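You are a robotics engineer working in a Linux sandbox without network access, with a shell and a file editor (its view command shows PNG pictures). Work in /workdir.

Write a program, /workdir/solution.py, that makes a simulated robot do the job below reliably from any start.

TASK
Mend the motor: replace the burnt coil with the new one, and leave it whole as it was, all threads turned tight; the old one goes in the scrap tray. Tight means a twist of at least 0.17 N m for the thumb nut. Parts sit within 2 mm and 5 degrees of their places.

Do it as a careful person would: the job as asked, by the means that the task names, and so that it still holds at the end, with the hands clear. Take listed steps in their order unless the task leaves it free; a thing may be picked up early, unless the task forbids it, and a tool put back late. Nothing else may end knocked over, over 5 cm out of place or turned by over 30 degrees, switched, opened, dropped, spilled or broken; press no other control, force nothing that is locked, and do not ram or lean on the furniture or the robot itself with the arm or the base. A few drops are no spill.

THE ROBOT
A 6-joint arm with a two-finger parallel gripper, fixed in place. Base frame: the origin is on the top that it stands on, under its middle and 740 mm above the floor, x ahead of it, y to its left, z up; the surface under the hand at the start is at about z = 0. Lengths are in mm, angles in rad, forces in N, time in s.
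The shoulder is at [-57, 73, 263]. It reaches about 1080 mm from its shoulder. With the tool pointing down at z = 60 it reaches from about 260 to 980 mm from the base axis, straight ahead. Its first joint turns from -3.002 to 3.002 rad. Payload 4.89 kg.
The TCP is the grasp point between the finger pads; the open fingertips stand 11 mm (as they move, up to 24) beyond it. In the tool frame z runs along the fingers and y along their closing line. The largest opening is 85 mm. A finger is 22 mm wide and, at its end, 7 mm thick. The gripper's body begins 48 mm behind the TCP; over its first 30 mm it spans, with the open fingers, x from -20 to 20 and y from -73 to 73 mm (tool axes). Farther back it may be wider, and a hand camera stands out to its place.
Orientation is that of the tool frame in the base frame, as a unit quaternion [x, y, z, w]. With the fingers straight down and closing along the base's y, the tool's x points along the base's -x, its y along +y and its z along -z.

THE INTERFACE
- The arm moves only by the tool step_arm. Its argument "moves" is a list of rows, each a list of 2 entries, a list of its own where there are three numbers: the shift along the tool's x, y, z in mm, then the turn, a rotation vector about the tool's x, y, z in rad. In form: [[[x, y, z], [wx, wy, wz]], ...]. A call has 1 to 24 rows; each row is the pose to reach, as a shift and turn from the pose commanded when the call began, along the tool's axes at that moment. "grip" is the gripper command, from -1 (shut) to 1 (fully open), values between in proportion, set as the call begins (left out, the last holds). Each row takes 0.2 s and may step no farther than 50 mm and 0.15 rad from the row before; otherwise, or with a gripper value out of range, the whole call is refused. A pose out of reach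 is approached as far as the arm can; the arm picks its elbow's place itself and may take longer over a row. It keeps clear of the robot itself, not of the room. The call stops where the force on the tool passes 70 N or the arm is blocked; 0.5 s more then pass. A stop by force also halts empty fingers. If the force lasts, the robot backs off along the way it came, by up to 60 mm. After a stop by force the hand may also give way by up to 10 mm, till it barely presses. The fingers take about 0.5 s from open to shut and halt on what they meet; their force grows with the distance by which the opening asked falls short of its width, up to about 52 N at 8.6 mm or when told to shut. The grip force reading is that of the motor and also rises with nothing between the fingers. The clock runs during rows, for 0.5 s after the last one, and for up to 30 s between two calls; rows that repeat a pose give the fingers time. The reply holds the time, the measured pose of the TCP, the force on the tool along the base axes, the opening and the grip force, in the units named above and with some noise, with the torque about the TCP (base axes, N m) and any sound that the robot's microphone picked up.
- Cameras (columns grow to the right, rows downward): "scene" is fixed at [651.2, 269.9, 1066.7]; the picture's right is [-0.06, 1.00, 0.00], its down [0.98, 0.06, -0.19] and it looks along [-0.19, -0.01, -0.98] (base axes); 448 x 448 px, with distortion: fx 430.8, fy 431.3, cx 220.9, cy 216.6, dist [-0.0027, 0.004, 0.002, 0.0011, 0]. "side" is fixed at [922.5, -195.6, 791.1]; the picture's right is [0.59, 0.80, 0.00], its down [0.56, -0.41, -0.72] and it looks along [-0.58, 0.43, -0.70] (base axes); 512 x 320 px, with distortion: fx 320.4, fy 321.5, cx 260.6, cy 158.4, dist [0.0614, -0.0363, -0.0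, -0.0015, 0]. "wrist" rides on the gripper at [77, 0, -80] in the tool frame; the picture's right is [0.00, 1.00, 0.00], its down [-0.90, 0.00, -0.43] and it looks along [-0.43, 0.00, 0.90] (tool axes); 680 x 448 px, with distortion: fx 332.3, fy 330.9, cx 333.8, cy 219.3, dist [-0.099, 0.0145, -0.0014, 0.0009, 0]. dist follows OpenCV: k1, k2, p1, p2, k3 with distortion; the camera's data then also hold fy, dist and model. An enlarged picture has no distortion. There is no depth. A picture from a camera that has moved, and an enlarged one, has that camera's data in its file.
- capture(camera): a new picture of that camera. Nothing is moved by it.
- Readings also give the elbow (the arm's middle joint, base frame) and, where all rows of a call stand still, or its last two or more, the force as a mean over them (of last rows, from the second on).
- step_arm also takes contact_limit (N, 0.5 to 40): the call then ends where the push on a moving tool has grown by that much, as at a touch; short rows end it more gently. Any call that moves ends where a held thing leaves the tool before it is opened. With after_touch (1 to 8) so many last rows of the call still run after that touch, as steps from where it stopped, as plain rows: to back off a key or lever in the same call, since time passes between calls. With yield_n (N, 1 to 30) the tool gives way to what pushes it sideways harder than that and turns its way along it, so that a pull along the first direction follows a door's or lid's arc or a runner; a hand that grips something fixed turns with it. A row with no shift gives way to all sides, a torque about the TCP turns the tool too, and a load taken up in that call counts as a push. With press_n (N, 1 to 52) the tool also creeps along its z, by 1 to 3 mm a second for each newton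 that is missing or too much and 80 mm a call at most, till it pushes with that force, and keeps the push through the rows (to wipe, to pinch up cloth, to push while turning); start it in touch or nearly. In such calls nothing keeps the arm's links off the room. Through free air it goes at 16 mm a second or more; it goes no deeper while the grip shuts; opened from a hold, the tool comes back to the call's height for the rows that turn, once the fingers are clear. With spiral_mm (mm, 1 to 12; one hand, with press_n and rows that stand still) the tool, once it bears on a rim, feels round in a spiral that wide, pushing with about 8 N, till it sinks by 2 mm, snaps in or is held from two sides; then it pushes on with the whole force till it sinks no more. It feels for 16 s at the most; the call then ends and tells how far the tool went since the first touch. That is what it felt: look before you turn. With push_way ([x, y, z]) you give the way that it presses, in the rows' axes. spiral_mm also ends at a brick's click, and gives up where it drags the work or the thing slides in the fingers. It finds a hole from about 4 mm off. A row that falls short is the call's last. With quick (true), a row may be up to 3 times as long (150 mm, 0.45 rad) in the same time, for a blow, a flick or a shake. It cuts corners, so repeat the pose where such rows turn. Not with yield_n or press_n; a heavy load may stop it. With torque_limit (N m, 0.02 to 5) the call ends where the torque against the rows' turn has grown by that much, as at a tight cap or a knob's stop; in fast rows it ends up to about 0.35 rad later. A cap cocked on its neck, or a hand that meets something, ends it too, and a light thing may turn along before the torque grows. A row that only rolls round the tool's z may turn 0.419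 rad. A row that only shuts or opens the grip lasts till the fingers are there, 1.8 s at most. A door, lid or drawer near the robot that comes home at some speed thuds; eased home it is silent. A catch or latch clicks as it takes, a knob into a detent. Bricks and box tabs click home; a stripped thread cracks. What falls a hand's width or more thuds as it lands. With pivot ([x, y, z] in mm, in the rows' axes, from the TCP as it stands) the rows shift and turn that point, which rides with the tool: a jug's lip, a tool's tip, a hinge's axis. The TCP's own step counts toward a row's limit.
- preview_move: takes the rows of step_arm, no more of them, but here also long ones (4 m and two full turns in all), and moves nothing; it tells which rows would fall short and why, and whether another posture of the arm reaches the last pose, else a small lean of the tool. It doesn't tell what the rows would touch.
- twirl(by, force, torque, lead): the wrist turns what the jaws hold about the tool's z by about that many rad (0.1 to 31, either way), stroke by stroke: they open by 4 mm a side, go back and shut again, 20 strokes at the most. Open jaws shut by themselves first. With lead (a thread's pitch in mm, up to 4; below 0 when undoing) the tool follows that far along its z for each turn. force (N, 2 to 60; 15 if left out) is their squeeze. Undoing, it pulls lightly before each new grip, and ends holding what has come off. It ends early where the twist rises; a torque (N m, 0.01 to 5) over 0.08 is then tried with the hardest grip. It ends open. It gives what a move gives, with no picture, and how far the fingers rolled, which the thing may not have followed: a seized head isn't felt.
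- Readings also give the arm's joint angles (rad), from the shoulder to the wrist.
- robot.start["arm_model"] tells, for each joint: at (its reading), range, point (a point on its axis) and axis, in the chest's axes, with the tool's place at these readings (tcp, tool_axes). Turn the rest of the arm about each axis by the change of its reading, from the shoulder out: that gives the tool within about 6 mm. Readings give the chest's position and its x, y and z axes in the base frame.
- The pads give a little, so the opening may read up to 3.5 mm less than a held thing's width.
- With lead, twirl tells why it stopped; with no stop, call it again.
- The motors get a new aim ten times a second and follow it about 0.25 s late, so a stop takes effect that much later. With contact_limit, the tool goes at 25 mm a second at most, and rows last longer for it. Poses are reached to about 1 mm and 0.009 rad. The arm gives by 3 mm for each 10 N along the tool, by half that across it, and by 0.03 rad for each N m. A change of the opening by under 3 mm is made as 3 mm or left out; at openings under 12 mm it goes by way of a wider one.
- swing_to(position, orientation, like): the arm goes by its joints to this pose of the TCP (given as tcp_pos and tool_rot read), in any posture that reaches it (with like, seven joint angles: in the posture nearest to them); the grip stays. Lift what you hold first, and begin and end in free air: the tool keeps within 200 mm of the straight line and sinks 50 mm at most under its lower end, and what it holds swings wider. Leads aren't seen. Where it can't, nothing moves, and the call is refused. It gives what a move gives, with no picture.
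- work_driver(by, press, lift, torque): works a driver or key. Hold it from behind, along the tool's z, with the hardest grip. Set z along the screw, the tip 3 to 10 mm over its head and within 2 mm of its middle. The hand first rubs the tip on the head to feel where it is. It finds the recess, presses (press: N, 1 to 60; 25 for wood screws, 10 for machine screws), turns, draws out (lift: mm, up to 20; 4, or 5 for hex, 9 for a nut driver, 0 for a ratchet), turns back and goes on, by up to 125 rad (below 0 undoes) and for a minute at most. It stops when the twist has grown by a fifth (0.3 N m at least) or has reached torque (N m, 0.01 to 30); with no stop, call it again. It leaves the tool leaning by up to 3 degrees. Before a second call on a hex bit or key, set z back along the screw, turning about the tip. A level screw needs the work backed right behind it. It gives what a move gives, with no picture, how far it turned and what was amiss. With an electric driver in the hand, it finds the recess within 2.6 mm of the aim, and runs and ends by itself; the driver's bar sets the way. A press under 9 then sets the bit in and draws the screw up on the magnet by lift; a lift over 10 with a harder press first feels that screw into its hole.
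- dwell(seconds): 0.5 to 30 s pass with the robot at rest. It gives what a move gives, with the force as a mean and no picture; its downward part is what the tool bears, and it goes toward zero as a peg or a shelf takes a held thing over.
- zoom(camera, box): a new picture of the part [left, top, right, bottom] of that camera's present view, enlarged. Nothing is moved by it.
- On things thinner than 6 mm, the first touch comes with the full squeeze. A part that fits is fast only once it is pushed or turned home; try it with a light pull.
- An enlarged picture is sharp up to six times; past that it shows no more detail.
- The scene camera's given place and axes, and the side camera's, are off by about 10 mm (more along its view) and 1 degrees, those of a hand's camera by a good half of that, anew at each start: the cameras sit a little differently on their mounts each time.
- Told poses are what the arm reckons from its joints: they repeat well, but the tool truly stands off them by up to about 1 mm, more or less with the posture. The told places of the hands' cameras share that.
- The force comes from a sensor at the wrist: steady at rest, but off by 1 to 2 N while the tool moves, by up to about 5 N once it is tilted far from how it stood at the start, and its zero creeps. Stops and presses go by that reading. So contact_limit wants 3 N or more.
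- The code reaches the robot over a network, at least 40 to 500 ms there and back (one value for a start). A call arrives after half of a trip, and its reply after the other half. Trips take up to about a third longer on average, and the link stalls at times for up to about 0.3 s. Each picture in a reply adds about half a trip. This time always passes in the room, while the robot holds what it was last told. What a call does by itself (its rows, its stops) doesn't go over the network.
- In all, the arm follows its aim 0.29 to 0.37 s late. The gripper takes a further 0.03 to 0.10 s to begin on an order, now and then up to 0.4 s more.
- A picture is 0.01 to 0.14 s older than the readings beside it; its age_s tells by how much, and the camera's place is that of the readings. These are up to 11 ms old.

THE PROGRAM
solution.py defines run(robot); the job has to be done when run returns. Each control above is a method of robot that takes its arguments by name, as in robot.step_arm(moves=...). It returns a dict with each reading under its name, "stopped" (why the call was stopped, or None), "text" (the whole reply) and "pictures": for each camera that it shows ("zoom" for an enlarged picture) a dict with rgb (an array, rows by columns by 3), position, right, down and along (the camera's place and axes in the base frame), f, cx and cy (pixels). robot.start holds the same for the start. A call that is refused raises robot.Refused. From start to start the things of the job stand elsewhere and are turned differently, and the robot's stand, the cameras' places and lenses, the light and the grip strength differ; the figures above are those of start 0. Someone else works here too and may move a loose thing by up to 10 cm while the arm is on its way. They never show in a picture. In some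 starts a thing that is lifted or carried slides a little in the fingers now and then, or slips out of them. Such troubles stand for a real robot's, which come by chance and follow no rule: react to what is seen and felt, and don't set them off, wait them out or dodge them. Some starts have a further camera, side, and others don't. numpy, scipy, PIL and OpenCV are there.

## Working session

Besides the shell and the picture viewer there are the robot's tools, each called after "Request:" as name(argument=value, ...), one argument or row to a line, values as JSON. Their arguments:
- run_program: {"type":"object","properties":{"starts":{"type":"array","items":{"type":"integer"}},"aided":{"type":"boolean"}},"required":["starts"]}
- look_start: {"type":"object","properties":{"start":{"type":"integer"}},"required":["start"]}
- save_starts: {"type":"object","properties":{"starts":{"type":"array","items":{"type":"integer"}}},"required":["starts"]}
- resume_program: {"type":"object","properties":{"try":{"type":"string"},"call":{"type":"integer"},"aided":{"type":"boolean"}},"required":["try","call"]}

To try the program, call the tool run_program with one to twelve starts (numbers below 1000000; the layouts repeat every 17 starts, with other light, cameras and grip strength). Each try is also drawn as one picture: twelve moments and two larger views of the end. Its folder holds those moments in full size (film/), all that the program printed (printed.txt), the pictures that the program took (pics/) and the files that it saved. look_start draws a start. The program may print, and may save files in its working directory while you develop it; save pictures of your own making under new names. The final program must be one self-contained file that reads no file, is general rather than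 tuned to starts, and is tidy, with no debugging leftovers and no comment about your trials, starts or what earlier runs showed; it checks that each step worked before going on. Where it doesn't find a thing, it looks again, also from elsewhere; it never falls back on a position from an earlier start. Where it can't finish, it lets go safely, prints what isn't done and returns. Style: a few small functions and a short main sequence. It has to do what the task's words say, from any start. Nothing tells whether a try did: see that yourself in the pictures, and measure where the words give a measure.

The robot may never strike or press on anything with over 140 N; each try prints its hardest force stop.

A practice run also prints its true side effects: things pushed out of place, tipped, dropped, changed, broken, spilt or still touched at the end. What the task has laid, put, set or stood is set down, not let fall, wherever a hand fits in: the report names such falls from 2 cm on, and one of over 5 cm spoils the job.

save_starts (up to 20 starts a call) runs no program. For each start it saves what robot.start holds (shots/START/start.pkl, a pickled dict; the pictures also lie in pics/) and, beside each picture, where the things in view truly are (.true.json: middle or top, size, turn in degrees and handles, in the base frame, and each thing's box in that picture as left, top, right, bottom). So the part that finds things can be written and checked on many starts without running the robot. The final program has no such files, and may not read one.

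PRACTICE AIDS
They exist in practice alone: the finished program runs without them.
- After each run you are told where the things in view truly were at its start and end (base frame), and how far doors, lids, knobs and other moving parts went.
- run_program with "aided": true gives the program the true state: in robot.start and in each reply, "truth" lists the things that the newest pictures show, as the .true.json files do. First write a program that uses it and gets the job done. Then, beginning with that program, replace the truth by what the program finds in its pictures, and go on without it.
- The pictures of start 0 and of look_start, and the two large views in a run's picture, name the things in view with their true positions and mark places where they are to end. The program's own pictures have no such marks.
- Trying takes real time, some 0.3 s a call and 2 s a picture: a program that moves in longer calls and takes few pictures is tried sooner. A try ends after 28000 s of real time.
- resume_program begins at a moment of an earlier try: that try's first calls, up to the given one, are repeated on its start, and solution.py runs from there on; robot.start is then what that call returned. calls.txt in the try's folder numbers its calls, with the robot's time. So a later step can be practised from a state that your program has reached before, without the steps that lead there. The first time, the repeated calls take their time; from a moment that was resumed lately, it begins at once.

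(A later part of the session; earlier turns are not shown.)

```bash
cd /workdir; grep -v '   step' runs/021*/log.txt | cut -c1-240 | head -120
```

```text
   0.0 #0 STEP locate_motor
   3.5 #2   sight propeller [2] [398.12 200.4  121.13] tilt 0.0 yaw -30.3 0.99; [571.19 174.25 115.85] tilt 0.0 yaw 22.6 0.16; [436.07 117.55 115.76] tilt 0.0 yaw -42.9 0.16
  12.4 #7   sight propeller [4] [397.97 200.75 120.96] tilt 0.0 yaw -30.3 0.99
  12.4 #7   sight propeller [7] [403.32 198.91 120.74] tilt 0.0 yaw -30.4 0.97
  12.4 #7   calib [400.63 199.86 116.  ] tilt 0.0 yaw -30.3 0.98 [-1.41 -4.08  3.99] [-0.25 -0.26 -0.1 ]
  12.4 #7 STEP remove propeller
  23.2 #13  hold propeller seen (array([ 0.14,  0.08, 43.77]), array([ 0.85,  0.28, -0.04])) sc 0.87 model [-0.01 -0.05 43.2 ] world [400.63 200.43 116.  ] tilt 0.0 yaw -30.3 TRUE [399.0, 214.0, 134.0] tilt 0 yaw 0.0 z [115.0, 153.0]
  38.0 #22 STEP measure_motor
  53.4 #32   sight motor [32] [400.6  199.98  61.84] tilt 0.0 yaw 179.6 0.84
  53.4 #32   calib [400.72 199.9   63.  ] tilt 0.0 yaw -0.1 0.85 [-1.18 -3.44  2.68] [-0.23 -0.29 -0.24]
  53.4 #32 STEP remove thumb nut
 141.2 #73  hold thumb nut seen (array([ 0.45, -0.06, 30.62]), array([ 0.21,  0.34, -1.34])) sc 0.96 model [ 0.06 -0.02 30.3 ] world [354.59 199.76  90.  ] tilt 0.0 yaw -0.0 TRUE [354.0, 200.0, 98.0] tilt 0 yaw 13.0 z [90.0, 106.0] | [446.0
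 160.1 #83 STEP remove thumb nut
 247.4 #125  hold thumb nut seen (array([ 0.18,  0.1 , 30.88]), array([ 0.03, -0.02, -0.76])) sc 0.92 model [ 0.06 -0.02 30.3 ] world [446.39 199.76  90.2 ] tilt 0.0 yaw 0.0 TRUE [440.0, 325.0, 8.0] tilt 0 yaw -159.0 z [0.0, 16.0] | [446.0,
 250.3 #128 PRINT Trouble: the thumb nut slipped out of the fingers.
 263.4 #137   sight thumb nut [135, 137] [479.01 172.74  -8.46] tilt 53.2 yaw 5.9 0.32; [462.61 237.34  17.  ] tilt 67.1 yaw -39.6 0.22
 263.4 #137  examine thumb nut None TRUE 
 266.1 #139   sight thumb nut [139] [445.8  331.4   -9.61] tilt 16.2 yaw -8.8 1.00; [578.65 283.93  13.71] tilt 93.6 yaw -12.3 0.50; [604.58 284.38  11.97] tilt 95.5 yaw -3.2 0.47
 266.1 #139   sight thumb nut [139] [337.77 164.58  43.51] tilt 170.4 yaw -4.8 0.50; [464.11 224.25  30.67] tilt 41.4 yaw 4.6 0.27; [464.43 171.08  38.89] tilt 92.8 yaw 25.0 0.26
 266.1 #139   sight thumb nut [139] [439.17 222.26  85.78] tilt 46.0 yaw 8.1 0.55; [444.79 169.57  99.  ] tilt 176.6 yaw -2.7 0.51; [343.3  170.27  97.26] tilt 165.1 yaw 1.9 0.46
 272.1 #143   sight thumb nut [141, 143] [459.43 232.95  33.82] tilt 86.2 yaw -1.0 0.35; [437.89 224.22  80.27] tilt 42.1 yaw 8.9 0.29
 272.1 #143  examine thumb nut None TRUE 
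 275.9 #147   sight thumb nut [145, 147] [443.76 164.32  52.27] tilt 11.3 yaw 1.1 0.26; [420.93 160.04 115.34] tilt 58.4 yaw 16.8 0.20
 275.9 #147  examine thumb nut None TRUE 
 280.5 #149   sight thumb nut [149] [441.59 335.71 -11.3 ] tilt 14.5 yaw -3.5 1.00; [600.88 284.49  12.1 ] tilt 100.6 yaw -45.7 0.50; [564.79 298.62  16.92] tilt 96.0 yaw 100.1 0.48
 280.5 #149   sight thumb nut [149] [462.88 153.32  21.06] tilt 43.4 yaw -1.7 0.65; [341.5  159.88  27.72] tilt 9.4 yaw -1.5 0.53; [447.6  230.17  32.99] tilt 65.9 yaw 0.5 0.38
 280.5 #149   sight thumb nut [149] [358.28 155.7   99.32] tilt 170.9 yaw -3.2 0.59; [445.18 283.47  70.44] tilt 17.9 yaw 0.1 0.58; [459.14 213.35  79.66] tilt 21.3 yaw 2.3 0.57
 286.8 #153   sight thumb nut [151, 153] [442.04 329.03   0.6 ] tilt 15.2 yaw 10.1 1.00
 286.8 #153  examine thumb nut None TRUE 
 290.8 #157   sight thumb nut [155, 157] [457.34 177.92  32.7 ] tilt 74.2 yaw 50.0 0.27; [431.75 163.93  22.14] tilt 93.9 yaw 2.7 0.14
 290.8 #157  examine thumb nut None TRUE 
 298.4 #160   sight thumb nut [160] [441.4  326.15  -4.99] tilt 3.3 yaw -0.4 1.00; [606.08 319.72   4.67] tilt 78.9 yaw -1.5 0.41; [576.13 284.05  10.85] tilt 92.7 yaw -18.4 0.39
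 298.4 #160   sight thumb nut [160] [346.47 163.09  27.62] tilt 33.1 yaw 12.3 0.55; [346.63 161.9   27.46] tilt 36.9 yaw 8.5 0.50; [457.94 163.83  30.29] tilt 77.5 yaw -53.4 0.46
 298.4 #160   sight thumb nut [160] [457.26 190.09  93.  ] tilt 67.4 yaw 2.2 0.48; [360.84 174.97  98.03] tilt 106.6 yaw 0.2 0.47; [359.75 176.83  94.01] tilt 102.6 yaw -68.8 0.32
 304.4 #164   sight thumb nut [162, 164] [343.31 185.17   5.65] tilt 106.3 yaw -99.5 0.39; [373.86 168.7   27.27] tilt 82.9 yaw 2.0 0.23
 304.4 #164  examine thumb nut None TRUE 
 312.0 #167   sight thumb nut [167] [558.46  -9.27   5.75] tilt 2.1 yaw 5.4 1.00; [439.92 334.44 -10.66] tilt 11.4 yaw -2.8 1.00; [746.05 -28.59  19.79] tilt 166.4 yaw 0.3 0.65
 312.0 #167   sight thumb nut [167] [465.49 230.34  27.88] tilt 6.4 yaw 3.9 0.75; [465.45 231.86  25.54] tilt 4.5 yaw 5.5 0.75; [471.65 155.26  30.54] tilt 28.3 yaw 7.6 0.62
 312.0 #167   sight thumb nut [167] [470.46 206.12 103.  ] tilt 172.5 yaw 0.5 0.70; [468.5  198.87  90.6 ] tilt 25.0 yaw -7.1 0.70; [452.61 276.93  94.44] tilt 179.1 yaw 0.0 0.66
 318.3 #171   sight thumb nut [169, 171] [558.68 -10.64  15.89] tilt 168.7 yaw -3.5 0.99
 318.3 #171  examine thumb nut [558.68 -10.64  15.89] tilt 168.7 yaw -3.5 TRUE 
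 318.3 #172  grasp thumb nut [562.74  17.23  24.26] [81.71 54.43]
 328.7 #177 PRINT Trouble: the fingers missed the thumb nut.
 340.6 #186   sight thumb nut [184, 186] [561.17 -26.43  17.71] tilt 170.1 yaw 14.5 1.00
 340.6 #186  examine thumb nut [561.17 -26.43  17.71] tilt 170.1 yaw 14.5 TRUE [440.0, 325.0, 8.0] tilt 0 yaw -159.0 z [0.0, 16.0] | [561.0, -26.0, 8.0] tilt 180 yaw -26.0 z [0.0, 16.0]
 340.6 #187  grasp thumb nut [582.17 -40.79  24.26] [-34.36  54.43]
 351.2 #192 PRINT Trouble: the fingers missed the thumb nut.
 362.3 #201   sight thumb nut [199, 201] [545.33 -11.38  -0.3 ] tilt 9.9 yaw 0.8 0.92
 362.3 #201  examine thumb nut [545.33 -11.38  -0.3 ] tilt 9.9 yaw 0.8 TRUE 
 362.3 #202  grasp thumb nut [540.51 -13.38  29.55] [22.53 -9.9 ]
 366.1 #205 PRINT Trouble: the thumb nut has been moved.
 375.5 #214   sight thumb nut [212, 214] [542.62 -12.17  17.22] tilt 170.2 yaw -7.7 0.93
 375.5 #214  examine thumb nut [542.62 -12.17  17.22] tilt 170.2 yaw -7.7 TRUE 
 375.5 #215  grasp thumb nut [567.9  -18.67  24.26] [-14.43  54.43]
 385.9 #220 PRINT Trouble: the fingers missed the thumb nut.
 396.1 #229   sight thumb nut [227, 229] [500.39   0.56  19.37] tilt 174.2 yaw 0.7 0.74
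 396.1 #229  examine thumb nut [500.39   0.56  19.37] tilt 174.2 yaw 0.7 TRUE 
 396.1 #230  grasp thumb nut [505.03   8.61  25.81] [-119.94  -31.51]
 402.8 #233 PRINT Trouble: the thumb nut has been moved.
 414.9 #242   sight thumb nut [240, 242] [500.35   0.47  18.45] tilt 174.7 yaw 6.7 0.72
 414.9 #242  examine thumb nut [500.35   0.47  18.45] tilt 174.7 yaw 6.7 TRUE 
 414.9 #243  grasp thumb nut [519.7   10.94  24.26] [30.   54.43]
 425.2 #248 PRINT Trouble: the fingers missed the thumb nut.
 425.2 #248 STEP tidy_up
 429.7 #251 PRINT Not done: taking off a thumb nut; taking off the cover; scrapping the burnt coil; fitting the new coil; fitting the cover; fitting a thumb nut; fitting a thumb nut; tightening the thumb nuts; fitting the propeller.
 429.7 #252 END propeller [420.0, 26.0, 18.0] tilt 0 yaw -13.0 z [0.0, 36.0]
 429.7 #252 END nut [440.0, 325.0, 8.0] tilt 0 yaw -159.0 z [0.0, 16.0] | [481.0, -11.0, 8.0] tilt 180 yaw 170.0 z [0.0, 16.0]
 429.7 #252 END cover [400.0, 200.0, 81.0] tilt 0 yaw 0.0 z [63.0, 98.0]
 429.7 #252 END new coil [558.0, 229.0, 20.0] tilt 0 yaw 166.0 z [0.0, 40.0]
 429.7 #252 END rotor [400.0, 200.0, 86.0] tilt 0 yaw 0.0 z [37.0, 135.0] | [590.0, 310.0, 8.0] tilt 0 yaw 0.0 z [0.0, 16.0]
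```

```bash
cd /workdir && cat mk.sh && wc -l src/* && cat src/a_head.py src/b_parts.py
```

```text
#!/bin/bash
cd /workdir; cat src/[a-f]_*.py > solution.py
[ "$1" = final ] || cat src/z_dev.py $1 >> solution.py
python3 -m pyflakes solution.py 2>/dev/null; python3 -c "import runpy,os; os.chdir('/tmp'); runpy.run_path('/workdir/solution.py')"; wc -l solution.py; date
   88 src/a_head.py
  135 src/b_parts.py
  187 src/c_vision.py
  105 src/d_arm.py
  261 src/e_hands.py
  297 src/f_job.py
   71 src/z_dev.py
 1144 total
"""Mend the fan motor: swap the burnt coil for the new one and put everything back.

Lengths are in mm, angles in rad, forces in N. A part's own frame has its origin
at the middle of its foot, with z up along its axis.
"""
from dataclasses import dataclass
from typing import NamedTuple

import cv2
import numpy as np
from scipy.ndimage import map_coordinates, maximum_filter
from scipy.signal import fftconvolve
from scipy.spatial import ConvexHull
from scipy.spatial.transform import Rotation

# ---------------------------------------------------------------- geometry

UP = np.array([0.0, 0.0, 1.0])
ZERO = np.zeros(3)


def turn(vector):
    return Rotation.from_rotvec(vector).as_matrix()


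def rotvec(matrix):
    return Rotation.from_matrix(matrix).as_rotvec()


def wrap(angle, period=2 * np.pi):
    return (angle + period / 2) % period - period / 2


def heading(angle):
    return np.array([np.cos(angle), np.sin(angle), 0.0])


def bearing(vector):
    return np.arctan2(vector[1], vector[0])


def level(point, height=0.0):
    return np.array([point[0], point[1], height], float)


def apart(one, other):
    """Distance between two points, as seen from above."""
    return np.hypot(one[0] - other[0], one[1] - other[1])


def tool_axes(yaw, pitch=0.0):
    """The tool pointing down, turned about the vertical, then pitched about its closing line."""
    return turn(yaw * UP) @ np.diag([-1.0, 1.0, -1.0]) @ turn([0, pitch, 0])


class Pose(NamedTuple):
    pos: np.ndarray
    rot: np.ndarray

    def __call__(self, points):
        return self.pos + np.asarray(points, float) @ self.rot.T

    def __matmul__(self, other):
        return Pose(self(other.pos), self.rot @ other.rot)

    def inverse(self):
        return Pose(-self.pos @ self.rot, self.rot.T)

    def nudged(self, change):
        return Pose(self.pos + change[:3], turn(change[3:]) @ self.rot)

    @property
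    def axis(self):
        return self.rot[:, 2]

    @property
    def tilt(self):
        return np.arccos(np.clip(self.rot[2, 2], -1, 1))

    @property
    def yaw(self):
        return bearing(self.rot[:, 0])


def upright(pos, yaw=0.0):
    return Pose(np.array(pos, float), turn(yaw * UP))


# ---------------------------------------------------------------- the parts

# A tint weighs red, green and blue so that it is high on a surface and low around it.
BLUE, BRASS, COPPER, DARK = (-1, 0, 1), (0, 1, -1), (1, -1, 0), (-0.33, -0.33, -0.33)
NOT_COPPER, RED = (-1, 1, 0), (1, -2, 1)

# The motor: where its parts' feet sit and where they first meet it on their way down.
BASE_TOP, COIL_SEAT, COVER_SEAT, NUT_SEAT, PROPELLER_SEAT = 25.0, 38.0, 63.0, 85.0, 116.0
THREAD_TOP, STUD_TOP, SHAFT_TOP = 90.0, 99.0, 135.0
STUD, PITCH, TRAY_FLOOR = 46.0, 0.8, 4.0


class Solid:
    """A convex piece of a part. Without a tint, any edge may be its outline."""

    def __init__(self, points, tint=None):
        self.points, self.tint = np.asarray(points, float), tint
        self.planes = np.unique(ConvexHull(self.points).equations.round(3), axis=0)

    def entry(self, eye, points):
        """How far along the way from the eye to each point its ray enters; inf where it misses."""
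        rate = (points - eye) @ self.planes[:, :3].T + 1e-9
        reach = -(self.planes[:, :3] @ eye + self.planes[:, 3] + 0.3) / rate
        near = np.where(rate < 0, reach, 0).max(1)
        return np.where(near < np.where(rate > 0, reach, np.inf).min(1), near, np.inf)

    def gap(self, points):
        """About how far the nearest of the points is from it; below 0 inside."""
        return (points @ self.planes[:, :3].T + self.planes[:, 3]).max(1).min()


def prism(outline, low, high):
    return np.array([(x, y, z) for x, y in outline for z in (low, high)], float)


def cylinder(radius, low, high, middle=ZERO):
    return prism([radius * heading(a)[:2] for a in np.arange(32) * np.pi / 16], low, high) + middle


def box(x, y, z):
    return prism([(a, b) for a in x for b in y], *z)


def propeller_solids():
    outline = [(16, -8.5), (50, -25.5), (70, -28.3), (77, -26.3), (82, -22), (88, -3), (88, 2),
               (80, 20), (76, 25), (71, 28), (65, 28.8), (41, 22), (16, 8.5)]
    blade = prism(outline, -0.7, 0.7) @ turn([0.28, 0, 0]).T + 11.3 * UP
    hub = np.vstack([cylinder(17, 0, 32), cylinder(14, 0, 36)])
    return [Solid(hub, BLUE)] + [Solid(blade @ turn(k * 2 * np.pi / 3 * UP).T, BLUE) for k in range(3)]


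def nut_solids(middle=ZERO):
    return [Solid(cylinder(12.3, 5, 16, middle), BRASS), Solid(cylinder(6.5, 0, 5, middle), BRASS),
            Solid(cylinder(2.7, 16, 16.1, middle), DARK), Solid(cylinder(2.7, -0.1, 0, middle), DARK)]


def vent_solids():
    return [Solid(cylinder(2.6, 22, 22.1, 21 * heading((2 * k + 1) * np.pi / 6)), DARK) for k in range(6)]


def cover_solids():
    return vent_solids() + [Solid(cylinder(33, 0, 22)), Solid(cylinder(11, 22, 35)),
                            Solid(cylinder(4.2, 35, 35.1), DARK),
                            Solid(box((31, 57.5), (-12, 12), (19, 22))), Solid(box((-57.5, -31), (-12, 12), (19, 22)))]


def coil_solids(winding, bore):
    return [Solid(cylinder(29, 8, 32)), Solid(cylinder(23.8, 34, 39), winding), Solid(cylinder(23.8, 1, 6), winding),
            Solid(cylinder(18.3, 39, 39.1), bore), Solid(cylinder(18.3, 0.9, 1), bore)]


@dataclass(eq=False)
class Part:
    name: str
    solids: list
    tint: tuple               # it is sought by this tint,
    band: tuple               # between these two radii at this height,
    lobes: int = 0            # all the way round or in so many lobes
    period: float = 0.0       # the turn after which it looks the same; 0 for a round part
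    width: float = 0.0        # its diameter where the fingers take it
    waist: float = 0.0        # the height of that place over its foot
    grip: float = 0.0         # the TCP's height over its foot when it is held upright
    home: Pose = None         # its pose in the motor
    pose: Pose = None         # where it was last known to be
    mounted: bool = False

    def __post_init__(self):
        self.corners = np.vstack([ZERO] + [solid.points for solid in self.solids])
        self.size = np.linalg.norm(self.corners[:, :2], axis=1).max()
        self.height = self.corners[:, 2].max()

    def resting(self, rot, place):
        """Its pose with this attitude, its middle over place and its lowest point at place's height."""
        turned = self.corners @ rot.T
        return Pose(place - level(rot[:, 2] * self.height / 2, turned[:, 2].min()), rot)


def propeller():
    return Part("propeller", propeller_solids(), BLUE, (45, 80, 11), 3, 2 * np.pi / 3, 34, 27, 42.5)


def thumb_nut():
    return Part("thumb nut", nut_solids(), BRASS, (0, 12, 13), 0, 0, 24, 10.5, 30.3)


def cover():
    return Part("cover", cover_solids(), DARK, (18, 24, 22), 6, np.pi, 22, 28.5, 48)


def new_coil():
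    return Part("new coil", coil_solids(COPPER, NOT_COPPER), COPPER, (18, 24, 39), 0, 0, 48, 36, 54.4)


def burnt_coil():
    return Part("burnt coil", coil_solids(DARK, None), DARK, (0, 24, 36), 0, 0, 48, 36, 54.4)


def scrap_tray():
    corners = [cylinder(12, 0, 25, np.array([x, y, 0])) for x in (-63, 63) for y in (-48, 48)]
    return Part("scrap tray", [Solid(np.vstack(corners), RED)], RED, (0, 62, 12), 0, np.pi)


def shut_cover():
    """The cover as it looks with both nuts on it."""
    nuts = [nut_solids(np.array([x, 0, NUT_SEAT - COVER_SEAT]))[0] for x in (-STUD, STUD)]
    return Part("motor", vent_solids() + nuts, DARK, (18, 24, 22), 6, np.pi)


def motor_solids():
    """What stays of the motor when it is taken apart: base, housing, studs and shaft."""
    return [Solid(box((-75, 75), (-50, 50), (0, BASE_TOP))), Solid(cylinder(33, BASE_TOP, 72)),
            Solid(box((-58, 58), (-12, 12), (BASE_TOP, 52))), Solid(cylinder(4, 72, SHAFT_TOP)),
            *(Solid(cylinder(3, 52, STUD_TOP, np.array([x, 0, 0]))) for x in (-STUD, STUD))]
```

```bash
cd /workdir && cat src/c_vision.py src/d_arm.py
```

```text
# ---------------------------------------------------------------- pictures


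def fingertip(opening):
    """How far the fingertips stand beyond the TCP."""
    return 57.15 * np.sqrt(1 - (0.636 - (85 - opening) / 114.3) ** 2) - 33.1


def finger_solids(opening):
    inner, tip = opening / 2 - 1, fingertip(opening) + 1
    finger = np.vstack([box((-13, 13), (inner, inner + 12), (tip - 1, tip)), box((-22, 22), (inner, 78), (-49, -48))])
    return [Solid(finger), Solid(finger * [1, -1, 1])]


class Shot:
    """A wrist picture, scaled so that the grey table is white, with its camera and the hand in it."""

    def __init__(self, picture, tool, hand, mount):
        self.camera = Pose(np.array(picture["position"], float),
                           np.array([picture["right"], picture["down"], picture["along"]], float).T)
        self.focal = np.array([picture["f"], picture.get("fy", picture["f"])])
        self.middle = np.array([picture["cx"], picture["cy"]])
        self.dist = picture.get("dist", [0] * 5)
        self.tool, self.hand, self.mount = tool, hand, mount
        rgb = picture["rgb"].astype(np.float32)
        high, low = rgb.max(2), rgb.min(2)
        grey = (high - low < 0.25 * high) & (high > 55)
        self.rgb = rgb / (np.median(rgb[grey], 0) if grey.any() else np.float32(128))

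    def lens(self, change=0.0):
        """The camera's true pose: the told one, corrected by the error of its mount."""
        mount = self.mount + change
        return self.camera @ Pose(mount[:3], turn(mount[3:]))

    def project(self, points, change=0.0):
        seen = self.lens(change).inverse()(points)
        x, y = (np.clip(seen[..., k] / np.maximum(seen[..., 2], 1), -1.6, 1.6) for k in (0, 1))
        k1, k2, p1, p2, k3 = self.dist
        r2 = x * x + y * y
        scale = 1 + r2 * (k1 + r2 * (k2 + r2 * k3)) + 2 * p1 * y + 2 * p2 * x
        return np.stack([x * scale + p2 * r2, y * scale + p1 * r2], -1) * self.focal + self.middle

    def shows(self, points):
        """Which points are inside the picture and not behind the hand."""
        pixels, to_tool = self.project(points), self.tool.inverse()
        shown = ((pixels > 3) & (pixels < np.array(self.rgb.shape[1::-1]) - 4)).all(1)
        for solid in self.hand:
            shown &= solid.entry(to_tool(self.lens().pos), to_tool(points)) > 1
        return shown

    def colours(self, pixels):
        at = [pixels[..., 1], pixels[..., 0]]
        return np.stack([map_coordinates(self.rgb[..., k], at, order=1, mode="nearest") for k in range(3)], -1)

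    def top_view(self, middle, half, step):
        """The level plane through middle: its points, their colours, and which of them are shown."""
        x, y = np.mgrid[-half:half + step / 2:step, -half:half + step / 2:step]
        points = middle + np.stack([x, y, 0 * x], -1)
        return points, self.colours(self.project(points)), self.shows(points.reshape(-1, 3)).reshape(x.shape)


def outline(solid, part, pose, shot):
    """The visible points of a solid's outline in the part's frame, and their outward normals in the picture."""
    pixels = shot.project(pose(solid.points)).astype(np.float32)
    loop = cv2.convexHull(pixels, clockwise=False, returnPoints=False)[:, 0]
    loop = np.r_[loop, loop[0]]
    sides = np.diff(pixels[loop], axis=0)
    lengths = np.linalg.norm(sides, axis=1) + 1e-6
    ends = np.r_[0, np.cumsum(lengths)]
    at = np.linspace(0, ends[-1], int(np.clip(ends[-1] / 4, 14, 60)), endpoint=False)
    points = np.stack([np.interp(at, ends, solid.points[loop, k]) for k in range(3)], 1)
    normals = (sides / lengths[:, None])[np.searchsorted(ends, at, "right") - 1] @ [[0, -1], [1, 0]]
    eye, keep = pose.inverse()(shot.lens().pos), shot.shows(pose(points))
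    for other in part.solids:
        if other is not solid:
            entry = other.entry(eye, points)
            keep &= np.isinf(entry) if solid.tint and other.tint == solid.tint else entry > 1
    return points[keep], normals[keep]


def find_edges(shot, pixels, normals, tint, reach):
    """How far out along each normal the nearest strong edge lies, and how strong it is."""
    along = np.arange(-reach - 1.5, reach + 1.6, 0.5)
    profile = shot.colours(pixels[:, None] + along[:, None] * normals[:, None])
    fall = profile[:, :-4] - profile[:, 4:]
    strength = fall @ np.array(tint, float) if tint else np.linalg.norm(fall, axis=2) / 1.7
    along = along[2:-2]
    best = 1 + (strength * np.exp(-0.5 * (along / (reach + 1)) ** 2))[:, 1:-1].argmax(1)
    before, peak, after = (strength[np.arange(len(best)), best + k] for k in (-1, 0, 1))
    shift = np.clip((after - before) / np.maximum(4 * peak - 2 * before - 2 * after, 1e-6), -1, 1)
    return along[best] + 0.5 * shift, peak


def edge_terms(part, pose, shot, reach):
    """For each outline point: its miss in px, its weight, whether it has an edge,
    and how it moves with the part's pose and with the camera's mount."""
    found = []
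    for solid in part.solids:
        points, normals = outline(solid, part, pose, shot)
        miss, strength = find_edges(shot, shot.project(pose(points)), normals, solid.tint, reach)
        found.append((points, normals, miss, np.full(len(miss), 1.0 if solid.tint else 0.25), strength > 0.08))
    points, normals, miss, weight, has_edge = map(np.concatenate, zip(*found))
    pixels, steps = shot.project(pose(points)), np.eye(6) * 1e-4
    moved = [shot.project(pose.nudged(s)(points)) for s in steps] + [shot.project(pose(points), s) for s in steps]
    return miss, weight, has_edge, ((np.array(moved) - pixels) * normals).sum(2).T / 1e-4


# How far a pose may be expected to change in a fit: x, y, z and the turns about them.
FLAT = np.array([30, 30, 1e-3, 1e-5, 1e-5, 0.5])
FREE = np.array([30, 30, 15, 0.3, 0.3, 0.5])
MOUNT = np.array([5, 5, 10, 0.01, 0.01, 0.01])


def fit(part, pose, shots, freedom, reaches=(9, 6, 4, 3, 2, 2), calibrate=False):
    """Moves the part's outline onto the edges in the pictures; with calibrate, the camera's mount as well.
    Returns the pose and the share of the outline that lies on edges."""
    spread = np.r_[freedom, MOUNT if calibrate else MOUNT * 1e-5]
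    total, score = np.r_[np.zeros(6), shots[0].mount * calibrate], 0.0
    for reach in reaches:
        miss, weight, has_edge, slopes = map(np.concatenate, zip(*[edge_terms(part, pose, s, reach) for s in shots]))
        if len(miss) < 12:
            return pose, 0.0
        score = np.average(has_edge & (abs(miss) < 1.3), weights=weight)
        change = np.zeros(12)
        for _ in range(4):
            trust = weight * has_edge / (1 + (4 * (miss - slopes @ change) / reach) ** 2)
            change = np.linalg.solve(slopes.T * trust @ slopes + np.diag(spread ** -2.0),
                                     slopes.T * trust @ miss - total / spread ** 2)
        total += change
        pose = pose.nudged(change[:6])
        shots[0].mount += change[6:] * calibrate
    return pose, score


def likely_places(part, shot, near, half):
    """Places around near where the picture has the part's pattern, best first, each with the pattern's turn."""
    inner, outer, height = part.band
    step = max(1.0, outer / 20, half / 200)
    points, colours, shown = shot.top_view(near + height * UP, half + outer, step)
    x, y = np.mgrid[-int(1.4 * outer / step):int(1.4 * outer / step) + 1,
                    -int(1.4 * outer / step):int(1.4 * outer / step) + 1] * step
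    radius = np.hypot(x, y)
    band, around = (inner <= radius) & (radius <= outer), radius <= 1.4 * outer
    if part.lobes:
        kernel = band * np.exp(1j * part.lobes * np.arctan2(-y, -x))
    else:
        kernel = band / band.sum() - around / around.sum()
    tinted = colours @ np.array(part.tint, float)
    answer = fftconvolve((tinted - np.median(tinted)) * shown, kernel, "same")
    strength = (abs(answer) if part.lobes else answer) * shown
    peaks = np.argwhere((strength == maximum_filter(strength, int(outer / step))) & (strength > 0.2 * strength.max()))
    peaks = sorted(map(tuple, peaks), key=lambda at: -strength[at])[:6]
    return [(points[at] - height * UP, np.angle(answer[at]) / max(part.lobes, 1)) for at in peaks]


def guesses(part, place, yaw, tipped):
    """The ways in which a part whose pattern was seen at place may be resting there."""
    if part.lobes:
        yaws = yaw + np.pi / 6 + np.arange(3) * np.pi / 3 if part.lobes == 6 else [yaw]
    else:
        yaws = np.arange(6) * np.pi / 6 if part.period else [0.0]
    attitudes = [turn(a * UP) for a in yaws]
    if tipped:
        attitudes += [rot @ turn([np.pi, 0, 0]) for rot in attitudes]
        if not part.period:
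            attitudes += [turn(tilt * heading(a)) for tilt in (0.7, np.pi / 2) for a in np.arange(6) * np.pi / 3]
    return [part.resting(rot, place) for rot in attitudes]


def sightings(part, shots, near, half, tipped=False, count=6):
    """The poses around near at which the pictures may show the part, with their scores, best first."""
    freedom = FREE if tipped else FLAT + 3 * np.eye(6)[2]
    found = [max((fit(part, guess, shots, freedom) for guess in guesses(part, place, yaw, tipped)), key=lambda f: f[1])
             for place, yaw in likely_places(part, shots[-1], near, half)[:count]]
    return sorted(found, key=lambda f: -f[1])


def bare_table(shot, middle, half, step):
    """Points of the table around middle, and how far each is from anything that isn't bare table."""
    points, colours, shown = shot.top_view(level(middle), half, step)
    colours = cv2.blur(colours, (3, 3))
    light = colours.mean(2)
    bare = shown & (np.ptp(colours, axis=2) < 0.16 * light) & (light > 0.5) & (light < 1.55)
    room = cv2.distanceTransform(np.pad(bare, 1).astype(np.uint8), cv2.DIST_L2, 5)[1:-1, 1:-1] * step
    return points.reshape(-1, 3), room.ravel()


# ---------------------------------------------------------------- the arm

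STILL = (ZERO, ZERO)
WRIST_END = 2.8   # how far the last joint is turned either way
CLEAR = 185.0     # at this height the empty hand passes over the whole motor


class Mishap(Exception):
    """Something went wrong that another attempt may put right."""


class Arm:
    def __init__(self, robot):
        self.robot = robot
        self.mount = np.zeros(6)   # the error of the wrist camera's told pose
        self.load = None           # the part in the fingers,
        self.hold = None           # its pose in the tool's frame
        self.hold_seen = None      # and the same as the camera saw it when it was taken
        self.read(robot.start)
        self.aim = self.pose

    def read(self, reply):
        self.reply = reply
        self.pose = Pose(np.array(reply["tcp_pos"], float), Rotation.from_quat(reply["tool_rot"]).as_matrix())
        self.width, self.wrist = reply["width"], reply["joint angles"][-1]
        rough = reply["joint angles"][0] - self.wrist
        self.yaw = rough + wrap(bearing(self.pose.rot[:, 1]) - np.pi / 2 - rough)
        self.pitch = np.arctan2(self.pose.rot[2, 0], -self.pose.rot[2, 2])

    def step(self, rows, opening=None, **options):
        """One call. Keeps track of the commanded pose and of the load; tells whether it ended early."""
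        if opening is not None:
            options["grip"] = float(np.clip(opening / 42.5 - 1, -1, 1))
        self.read(self.robot.step_arm(moves=np.array(rows, float).tolist(), **options))
        aim = self.aim @ Pose(rows[-1][0], turn(rows[-1][1]))
        error = np.r_[self.pose.pos - aim.pos, rotvec(self.pose.rot @ aim.rot.T)]
        stopped = bool(self.reply["stopped"]) or np.linalg.norm(error[:3]) > 8
        self.aim = self.pose if stopped or "press_n" in options else aim.nudged(0.15 * error)
        if self.load and (self.width < self.load.width - 6 or "left the tool" in str(self.reply["stopped"])):
            part, self.load = self.load, None
            part.pose = upright(level(self.pose.pos))
            raise Mishap(f"the {part.name} slipped out of the fingers")
        return stopped

    def row_to(self, pos, yaw, pitch):
        row = self.aim.inverse() @ Pose(pos, tool_axes(yaw, pitch))
        return row.pos, rotvec(row.rot)

    def move(self, pos, yaw=None, pitch=0.0, stride=40.0, **options):
        """A straight move. With a contact_limit it tells whether it touched; without, it has to arrive."""
        here, goal = np.r_[self.aim.pos, self.yaw, self.pitch], np.r_[pos, self.yaw if yaw is None else yaw, pitch]
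        count = int(max(np.linalg.norm((goal - here)[:3]) / stride, np.linalg.norm((goal - here)[3:]) / 0.13)) + 1
        way = [*np.linspace(here, goal, count + 1)[1:], goal]
        for stretch in np.array_split(way, len(way) // 23 + 1):
            if self.step([self.row_to(p[:3], *p[3:]) for p in stretch], **options):
                if "contact_limit" not in options:
                    raise Mishap("the arm was stopped on its way")
                return True
        return False

    def rise(self, height, **options):
        """Straight up to this height, if the tool is below it."""
        if self.aim.pos[2] < height - 1:
            return self.move(level(self.aim.pos, height), self.yaw, self.pitch, **options)

    def travel(self, pos, yaw, pitch=0.0, over=CLEAR, **options):
        """Up to the height over, across, and down to pos."""
        if apart(pos, self.aim.pos) > 10 or abs(yaw - self.yaw) + abs(pitch - self.pitch) > 0.1:
            self.rise(over)
            self.move(level(pos, max(over, pos[2])), yaw, pitch, **options)
        if np.linalg.norm(pos - self.aim.pos) > 0.5:
            self.move(pos, yaw, pitch, **options)

    def roll(self, angle, screw=False, stride=0.4, **options):
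        """Turns about the tool's axis, clockwise as seen from above; with screw it follows the thread."""
        sink = PITCH / (2 * np.pi) * screw
        turns = np.linspace(0, angle, int(abs(angle) / stride) + 2)[1:]
        return any(self.step([(a * sink * UP, a * UP) for a in stretch - (stretch[0] - turns[0])], **options)
                   for stretch in np.array_split(turns, len(turns) // 25 + 1))

    def jaws(self, opening):
        self.step([STILL], opening=opening)

    def let_go(self, opening):
        if self.load:
            self.load.pose, self.load = self.pose @ self.hold, None
        self.jaws(opening)

    def reaches(self, pos, yaw, pitch):
        moves = np.array([self.row_to(pos, yaw, pitch)]).tolist()
        return "fall short" not in self.robot.preview_move(moves=moves)["text"]

    def look(self, past_load=False):
        hand = finger_solids(self.width)
        if past_load and self.load:
            hand += [Solid(self.hold(solid.points)) for solid in self.load.solids]
        return Shot(self.robot.capture(camera="wrist")["pictures"]["wrist"], self.pose, hand, self.mount)

    def look_from(self, place, height, yaw=0.0):
        """A picture from over place, but no nearer to the base than leaves the elbow room."""
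        pos = level(place) * max(1.0, (320 + height / 5) / apart(place, ZERO)) + height * UP
        self.travel(pos, yaw, over=max(CLEAR, min(height, self.aim.pos[2])), opening=85)
        return self.look()
```

```bash
cd /workdir && cat src/e_hands.py
```

```text
# ---------------------------------------------------------------- finding, taking and setting down

# Places from which the wrist camera sees the table: x, y, height, yaw.
LOOKOUTS = [(500, 120, 400, np.pi / 2), (500, -100, 400, np.pi / 2), (700, 150, 340, 0.0),
            (460, 100, 380, 0.0), (500, 0, 400, -np.pi / 2), (450, 300, 400, np.pi / 2)]
PITCH_RANGE = (-0.55, 1.0)   # the camera limits it one way, the gripper's body the other
SURE = 0.6                   # the score from which a fit is trusted


def hand_points(opening):
    """Points over the fingers, the gripper's body, the camera and the wrist, in the tool's frame."""
    tip, inner = fingertip(opening), opening / 2
    fingers = [(x, side * y, z) for x in (-11, 0, 11) for side in (-1, 1)
               for z, outer in ((tip, 7), (tip - 10, 9), (tip - 20, 12), (tip - 35, 24), (-48, 31), (-75, 31))
               for y in (inner, inner + outer / 2, inner + outer)]
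    palm = [(x, y, -48) for x in (-20, 0, 20) for y in np.arange(-40, 41, 10)]
    camera = [(x, y, z) for x in (50, 65, 80, 95) for y in (-24, -8, 8, 24) for z in (-66, -100)]
    wrist = [radius * heading(a) + z * UP for a in np.arange(12) * np.pi / 6
             for radius, z in ((40, -80), (42, -120), (45, -160), (55, -210), (60, -260), (60, -310))]
    return np.array(fingers + palm + camera + wrist, float)


class Bench:
    """What is known of the things on the table, and the skills that need it."""

    def __init__(self, robot):
        self.arm = Arm(robot)
        self.propeller, self.cover, self.nuts = propeller(), cover(), [thumb_nut(), thumb_nut()]
        self.old_coil, self.new_coil, self.tray = burnt_coil(), new_coil(), scrap_tray()
        self.parts = [self.propeller, self.cover, *self.nuts, self.old_coil, self.new_coil, self.tray]
        self.motor, self.motor_solids = None, motor_solids()
        self.table = None    # the latest map of the bare table
        self.blocked = []    # grasps at which the hand met something unseen

    # -- finding

    def wide_views(self, part):
        """Pictures in which to seek a part, each with the middle and reach of the search."""
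        if part.pose:
            for yaw in (0.0, np.pi / 2, -np.pi / 2):
                yield self.arm.look_from(part.pose.pos, 320, yaw), part.pose.pos, 160
        for x, y, height, yaw in LOOKOUTS:
            yield self.arm.look_from((x, y), height, yaw), level((x, y)) + 50 * heading(yaw), 420

    def is_other(self, part, pose):
        """Whether this is where the part's twin is."""
        return any(other is not part and other.name == part.name and other.pose
                   and np.linalg.norm(other.pose(8 * UP) - pose(8 * UP)) < 12 for other in self.parts)

    def examine(self, part, place, yaw=0.0):
        """The part's pose from two close pictures, if it is at about this place."""
        height = CLEAR + max(0.0, place[2] - 20) * (part is self.propeller)
        shots = [self.arm.look_from(place + 60 * heading(yaw + np.pi / 2), height + 50, yaw),
                 self.arm.look_from(place, height, yaw)]
        for pose, score in sightings(part, shots, place, 25, tipped=part is not self.tray, count=2):
            if score > SURE and pose(part.corners)[:, 2].min() > -4 and not self.is_other(part, pose):
                if pose.tilt < 0.06 and abs(pose.pos[2]) < 3:
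                    pose = fit(part, upright(level(pose.pos), pose.yaw), shots, FLAT, (3, 2))[0]
                return pose

    def leads(self, part):
        """Places worth a close look, each with the yaw from which it was seen."""
        if part.pose:
            yield level(part.pose.pos, max(0.0, part.pose(part.corners)[:, 2].min())), 0.0
        for shot, middle, half in self.wide_views(part):
            found = sightings(part, [shot], level(middle), half, tipped=bool(part.pose) and part is not self.tray)
            if part.home and part.pose:
                for height in {BASE_TOP, part.home.pos[2]}:
                    found += sightings(part, [shot], level(self.motor.pos, height), 70, tipped=True, count=3)
            found = [f for f in found if f[1] > SURE - 0.1 and not self.is_other(part, f[0])]
            for pose, _ in sorted(found, key=lambda f: -f[1])[:2]:
                low = max(0.0, pose(part.corners)[:, 2].min())
                yield level(pose(part.height / 2 * UP), low), self.arm.yaw

    def find(self, part):
        for place, yaw in self.leads(part):
            pose = self.examine(part, place, yaw)
            if pose:
                part.pose = pose
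                return pose
        raise Mishap(f"the {part.name} was not found")

    # -- room

    def gap(self, points, but):
        """How near these points come to the table, the motor or a part other than but."""
        things = [(self.motor, self.motor_solids)] + [(p.pose, p.solids) for p in self.parts if p.pose and p is not but]
        return min(solid.gap(pose.inverse()(points)) for pose, solids in things for solid in solids)

    def map_table(self):
        side = self.motor.pos + [30, -150, 0]
        self.table = bare_table(self.arm.look_from(side, 340), side + [100, 0, 0], 330, 5)

    def free_spots(self, part):
        """Places to stand a part on, best first: near the motor, in easy reach and with room all round."""
        points, room = self.table
        for other in self.parts:
            if other.pose and other is not part:
                room = np.minimum(room, np.linalg.norm((points - other.pose.pos)[:, :2], axis=1) - other.size)
        to_motor = np.linalg.norm((points - self.motor.pos)[:, :2], axis=1)
        usable = (room > part.size + 15) & (to_motor > 130) & (np.linalg.norm(points, axis=1) > 385)
        cost = to_motor - 2 * np.minimum(room - part.size, 45)
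        for point, *_ in self.blocked:
            usable &= np.linalg.norm((points - point)[:, :2], axis=1) > 40
        return points[usable][np.argsort(cost[usable])]

    # -- taking

    def grasps(self, part, pose):
        """Ways to take a part across its waist, as (cost, TCP, yaw, pitch).
        One that lies askew is taken so that pitching the tool will stand it up, or at least lay it on its side."""
        if np.sin(pose.tilt) > 0.1:
            yaws = bearing(pose.axis) + np.pi * np.arange(-1, 2)
        elif part.period:
            yaws = wrap(pose.yaw - (part.home.yaw if part is self.propeller else 0), part.period) + np.arange(-4, 5) * np.pi / 6
        else:
            yaws = np.arange(-8, 9) * np.pi / 12
        for yaw in (y for y in yaws if abs(y) < 2.3):
            lean = np.arctan2(pose.axis @ heading(yaw), pose.axis[2])
            for pitch in [lean, *np.arange(PITCH_RANGE[0], PITCH_RANGE[1] + 0.01, 0.05)]:
                slant = wrap(lean - pitch)
                after = self.release_pitch(slant)[1]
                if not PITCH_RANGE[0] <= pitch <= PITCH_RANGE[1] or after > 0.3:
                    continue
                down, waist = tool_axes(yaw, pitch)[:, 2], pose(part.waist * UP)
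                pos = waist - (part.grip - part.waist) * down
                lowest = Pose(pos, tool_axes(yaw, pitch))(hand_points(part.width)[:18])[:, 2].min()
                pos = pos - down * max(0.0, 1.5 - lowest) / np.cos(pitch)
                cost = 40 * (abs(slant) > 0.03) + 10 * abs(slant) + 60 * after + 2 * abs(yaw - yaws[len(yaws) // 2])
                yield cost, pos, yaw, pitch

    @staticmethod
    def release_pitch(slant):
        """For a part whose axis stands at this angle to the tool's: the pitch at which to set it down,
        and how far it then is from standing or, failing that, from lying on its side."""
        for stand in (0.0, np.copysign(np.pi / 2, slant)):
            pitch = np.clip(stand - slant, *PITCH_RANGE)
            if abs(slant + pitch - stand) < 0.3:
                break
        return pitch, abs(slant + pitch - stand)

    def best_grasp(self, part, pose):
        points, ranked = hand_points(part.width + 14), []
        for cost, pos, yaw, pitch in self.grasps(part, pose):
            gap = self.gap(Pose(pos, tool_axes(yaw, pitch))(points), but=part)
            cost += 8 * max(0.0, 8 - gap) * (not part.mounted) + 200 * (gap < -1)
            cost += sum(100 * (apart(pos, p) < 20 and abs(wrap(yaw - y, np.pi)) < 0.5) for p, y in self.blocked)
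            if apart(pos - 250 * tool_axes(yaw, pitch)[:, 2], ZERO) > 325:
                ranked.append((cost, pos, yaw, pitch))
        for _, pos, yaw, pitch in sorted(ranked, key=lambda g: g[0])[:40]:
            if self.arm.reaches(pos, yaw, pitch):
                return pos, yaw, pitch
        raise Mishap(f"the {part.name} is out of reach")

    def close_on(self, part, pose):
        """Shuts the fingers on a part that has this pose, and notes how it sits in them."""
        arm = self.arm
        arm.jaws(0)
        if abs(arm.width - part.width) > 4:
            raise Mishap(f"the fingers missed the {part.name}")
        hold = arm.pose.inverse() @ pose
        arm.load, arm.hold = part, hold.nudged(np.r_[0, -hold(part.waist * UP)[1], 0, ZERO])
        arm.hold_seen = self.see_hold(arm.hold)

    def see_hold(self, guess):
        shot = self.arm.look()
        pose, score = fit(self.arm.load, shot.tool @ guess, [shot], np.array([5, 5, 5, 0.1, 0.1, 0.1]),
                          (14, 10, 7, 5, 3, 2, 2))
        return shot.tool.inverse() @ pose if score > SURE - 0.15 else None

    def check_hold(self):
        """Follows a part that has slid in the fingers."""
        arm = self.arm
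        seen = self.see_hold(arm.hold_seen or arm.hold)
        if not seen or not arm.hold_seen:
            return
        slide = seen @ arm.hold_seen.inverse()
        twist = rotvec(slide.rot) * [1, 1, bool(arm.load.period)]
        waist = arm.hold(arm.load.waist * UP)
        if np.linalg.norm(slide(waist) - waist) > 1.2 or np.linalg.norm(twist) > 0.035:
            print(f"The {arm.load.name} has slid in the fingers.")
            arm.hold, arm.hold_seen = slide @ arm.hold, seen

    def pick_up(self, part):
        """Finds a loose part, takes it and lifts it a little."""
        arm, pose = self.arm, self.find(part)
        pos, yaw, pitch = self.best_grasp(part, pose)
        back = -tool_axes(yaw, pitch)[:, 2]
        arm.travel(pos + 45 * back, yaw, pitch, opening=part.width + 16)
        seen, score = fit(part, pose, [arm.look()], FLAT, (6, 4, 3, 2, 2))
        if score < SURE - 0.1 or apart(seen.pos, pose.pos) > 3:
            raise Mishap(f"the {part.name} has been moved")
        pos = pos + seen.pos - pose.pos
        if arm.move(pos, yaw, pitch, stride=3, contact_limit=5) and np.linalg.norm(arm.pose.pos - pos) > 2.5:
            self.blocked.append((pos, yaw))
            raise Mishap(f"the hand met something on its way to the {part.name}")
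        self.close_on(part, seen)
        arm.rise(pos[2] + 12, stride=5)

    @property
    def slant(self):
        """The angle between the held part's axis and the tool's, about the closing line."""
        axis = self.arm.hold.axis
        return np.arctan2(-axis[0], -axis[2])

    def fetch(self, part):
        """Gets a loose part into the fingers in line with the tool, standing it up first if need be."""
        for _ in range(4):
            self.pick_up(part)
            if abs(self.slant) < 0.1:
                return
            self.park()
        raise Mishap(f"the {part.name} could not be stood up")

    # -- setting down

    def tool_for(self, foot, yaw, pitch):
        """The TCP that puts the held part's foot at this place."""
        return foot - tool_axes(yaw, pitch) @ self.arm.hold.pos

    def height_for(self, lowest, pitch):
        """The TCP's height that puts the lowest point of the held part at this height."""
        return lowest - (self.arm.hold(self.arm.load.corners) @ tool_axes(0, pitch).T)[:, 2].min()

    def carry(self, place, yaw, pitch=0.0):
        """Takes the held part to over place, clear of the motor if the way leads past it."""
        way = np.linspace(self.arm.aim.pos, place, 30)
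        near = min(apart(point, self.motor.pos) for point in way) < self.arm.load.size + 90
        lowest = (SHAFT_TOP + 8 + 17 * self.propeller.mounted) if near else 55
        height = max(self.height_for(lowest, p) for p in (self.arm.pitch, 0.0, pitch))
        self.arm.travel(level(self.tool_for(place, yaw, pitch), height), yaw, pitch, over=height)

    def set_down(self, place, yaw, pitch):
        """Lowers the held part from over place till it rests there, and lets it go."""
        arm, part = self.arm, self.arm.load
        pos = level(self.tool_for(place, yaw, pitch), self.height_for(place[2], pitch))
        if arm.aim.pos[2] > pos[2] + 60:
            arm.move(pos + 55 * UP, yaw, pitch)
        if not arm.move(pos + 10 * UP, yaw, pitch, stride=5, contact_limit=6):
            arm.move(pos - 12 * UP, yaw, pitch, stride=1.5, contact_limit=4)
        if arm.pose.pos[2] > pos[2] + 12:
            self.blocked.append((pos, yaw))
            raise Mishap(f"something is in the way of the {part.name}")
        arm.let_go(part.width + 18)
        arm.move(arm.aim.pos - 45 * arm.aim.axis, yaw, pitch, stride=15)

    def park(self):
        """Sets the held part down on a free spot, as upright as the tool can turn it."""
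        arm, part = self.arm, self.arm.load
        pitch = self.release_pitch(self.slant)[0]
        points, yaws = hand_points(part.width + 18), [0.0, 0.8, -0.8, 1.57, -1.57, 2.2, -2.2]
        choices = [(spot, yaw) for spot in self.free_spots(part)[::7][:60] for yaw in yaws]
        for spot, yaw in choices:
            pos = level(self.tool_for(spot, yaw, pitch), self.height_for(0, pitch))
            roomy = apart(pos - 250 * tool_axes(yaw, pitch)[:, 2], ZERO) > 360
            if roomy and self.gap(Pose(pos, tool_axes(yaw, pitch))(points), but=part) > 15 and arm.reaches(pos, yaw, pitch):
                self.carry(spot, yaw, pitch)
                return self.set_down(spot, yaw, pitch)
        raise Mishap(f"there is no free spot for the {part.name}")
```

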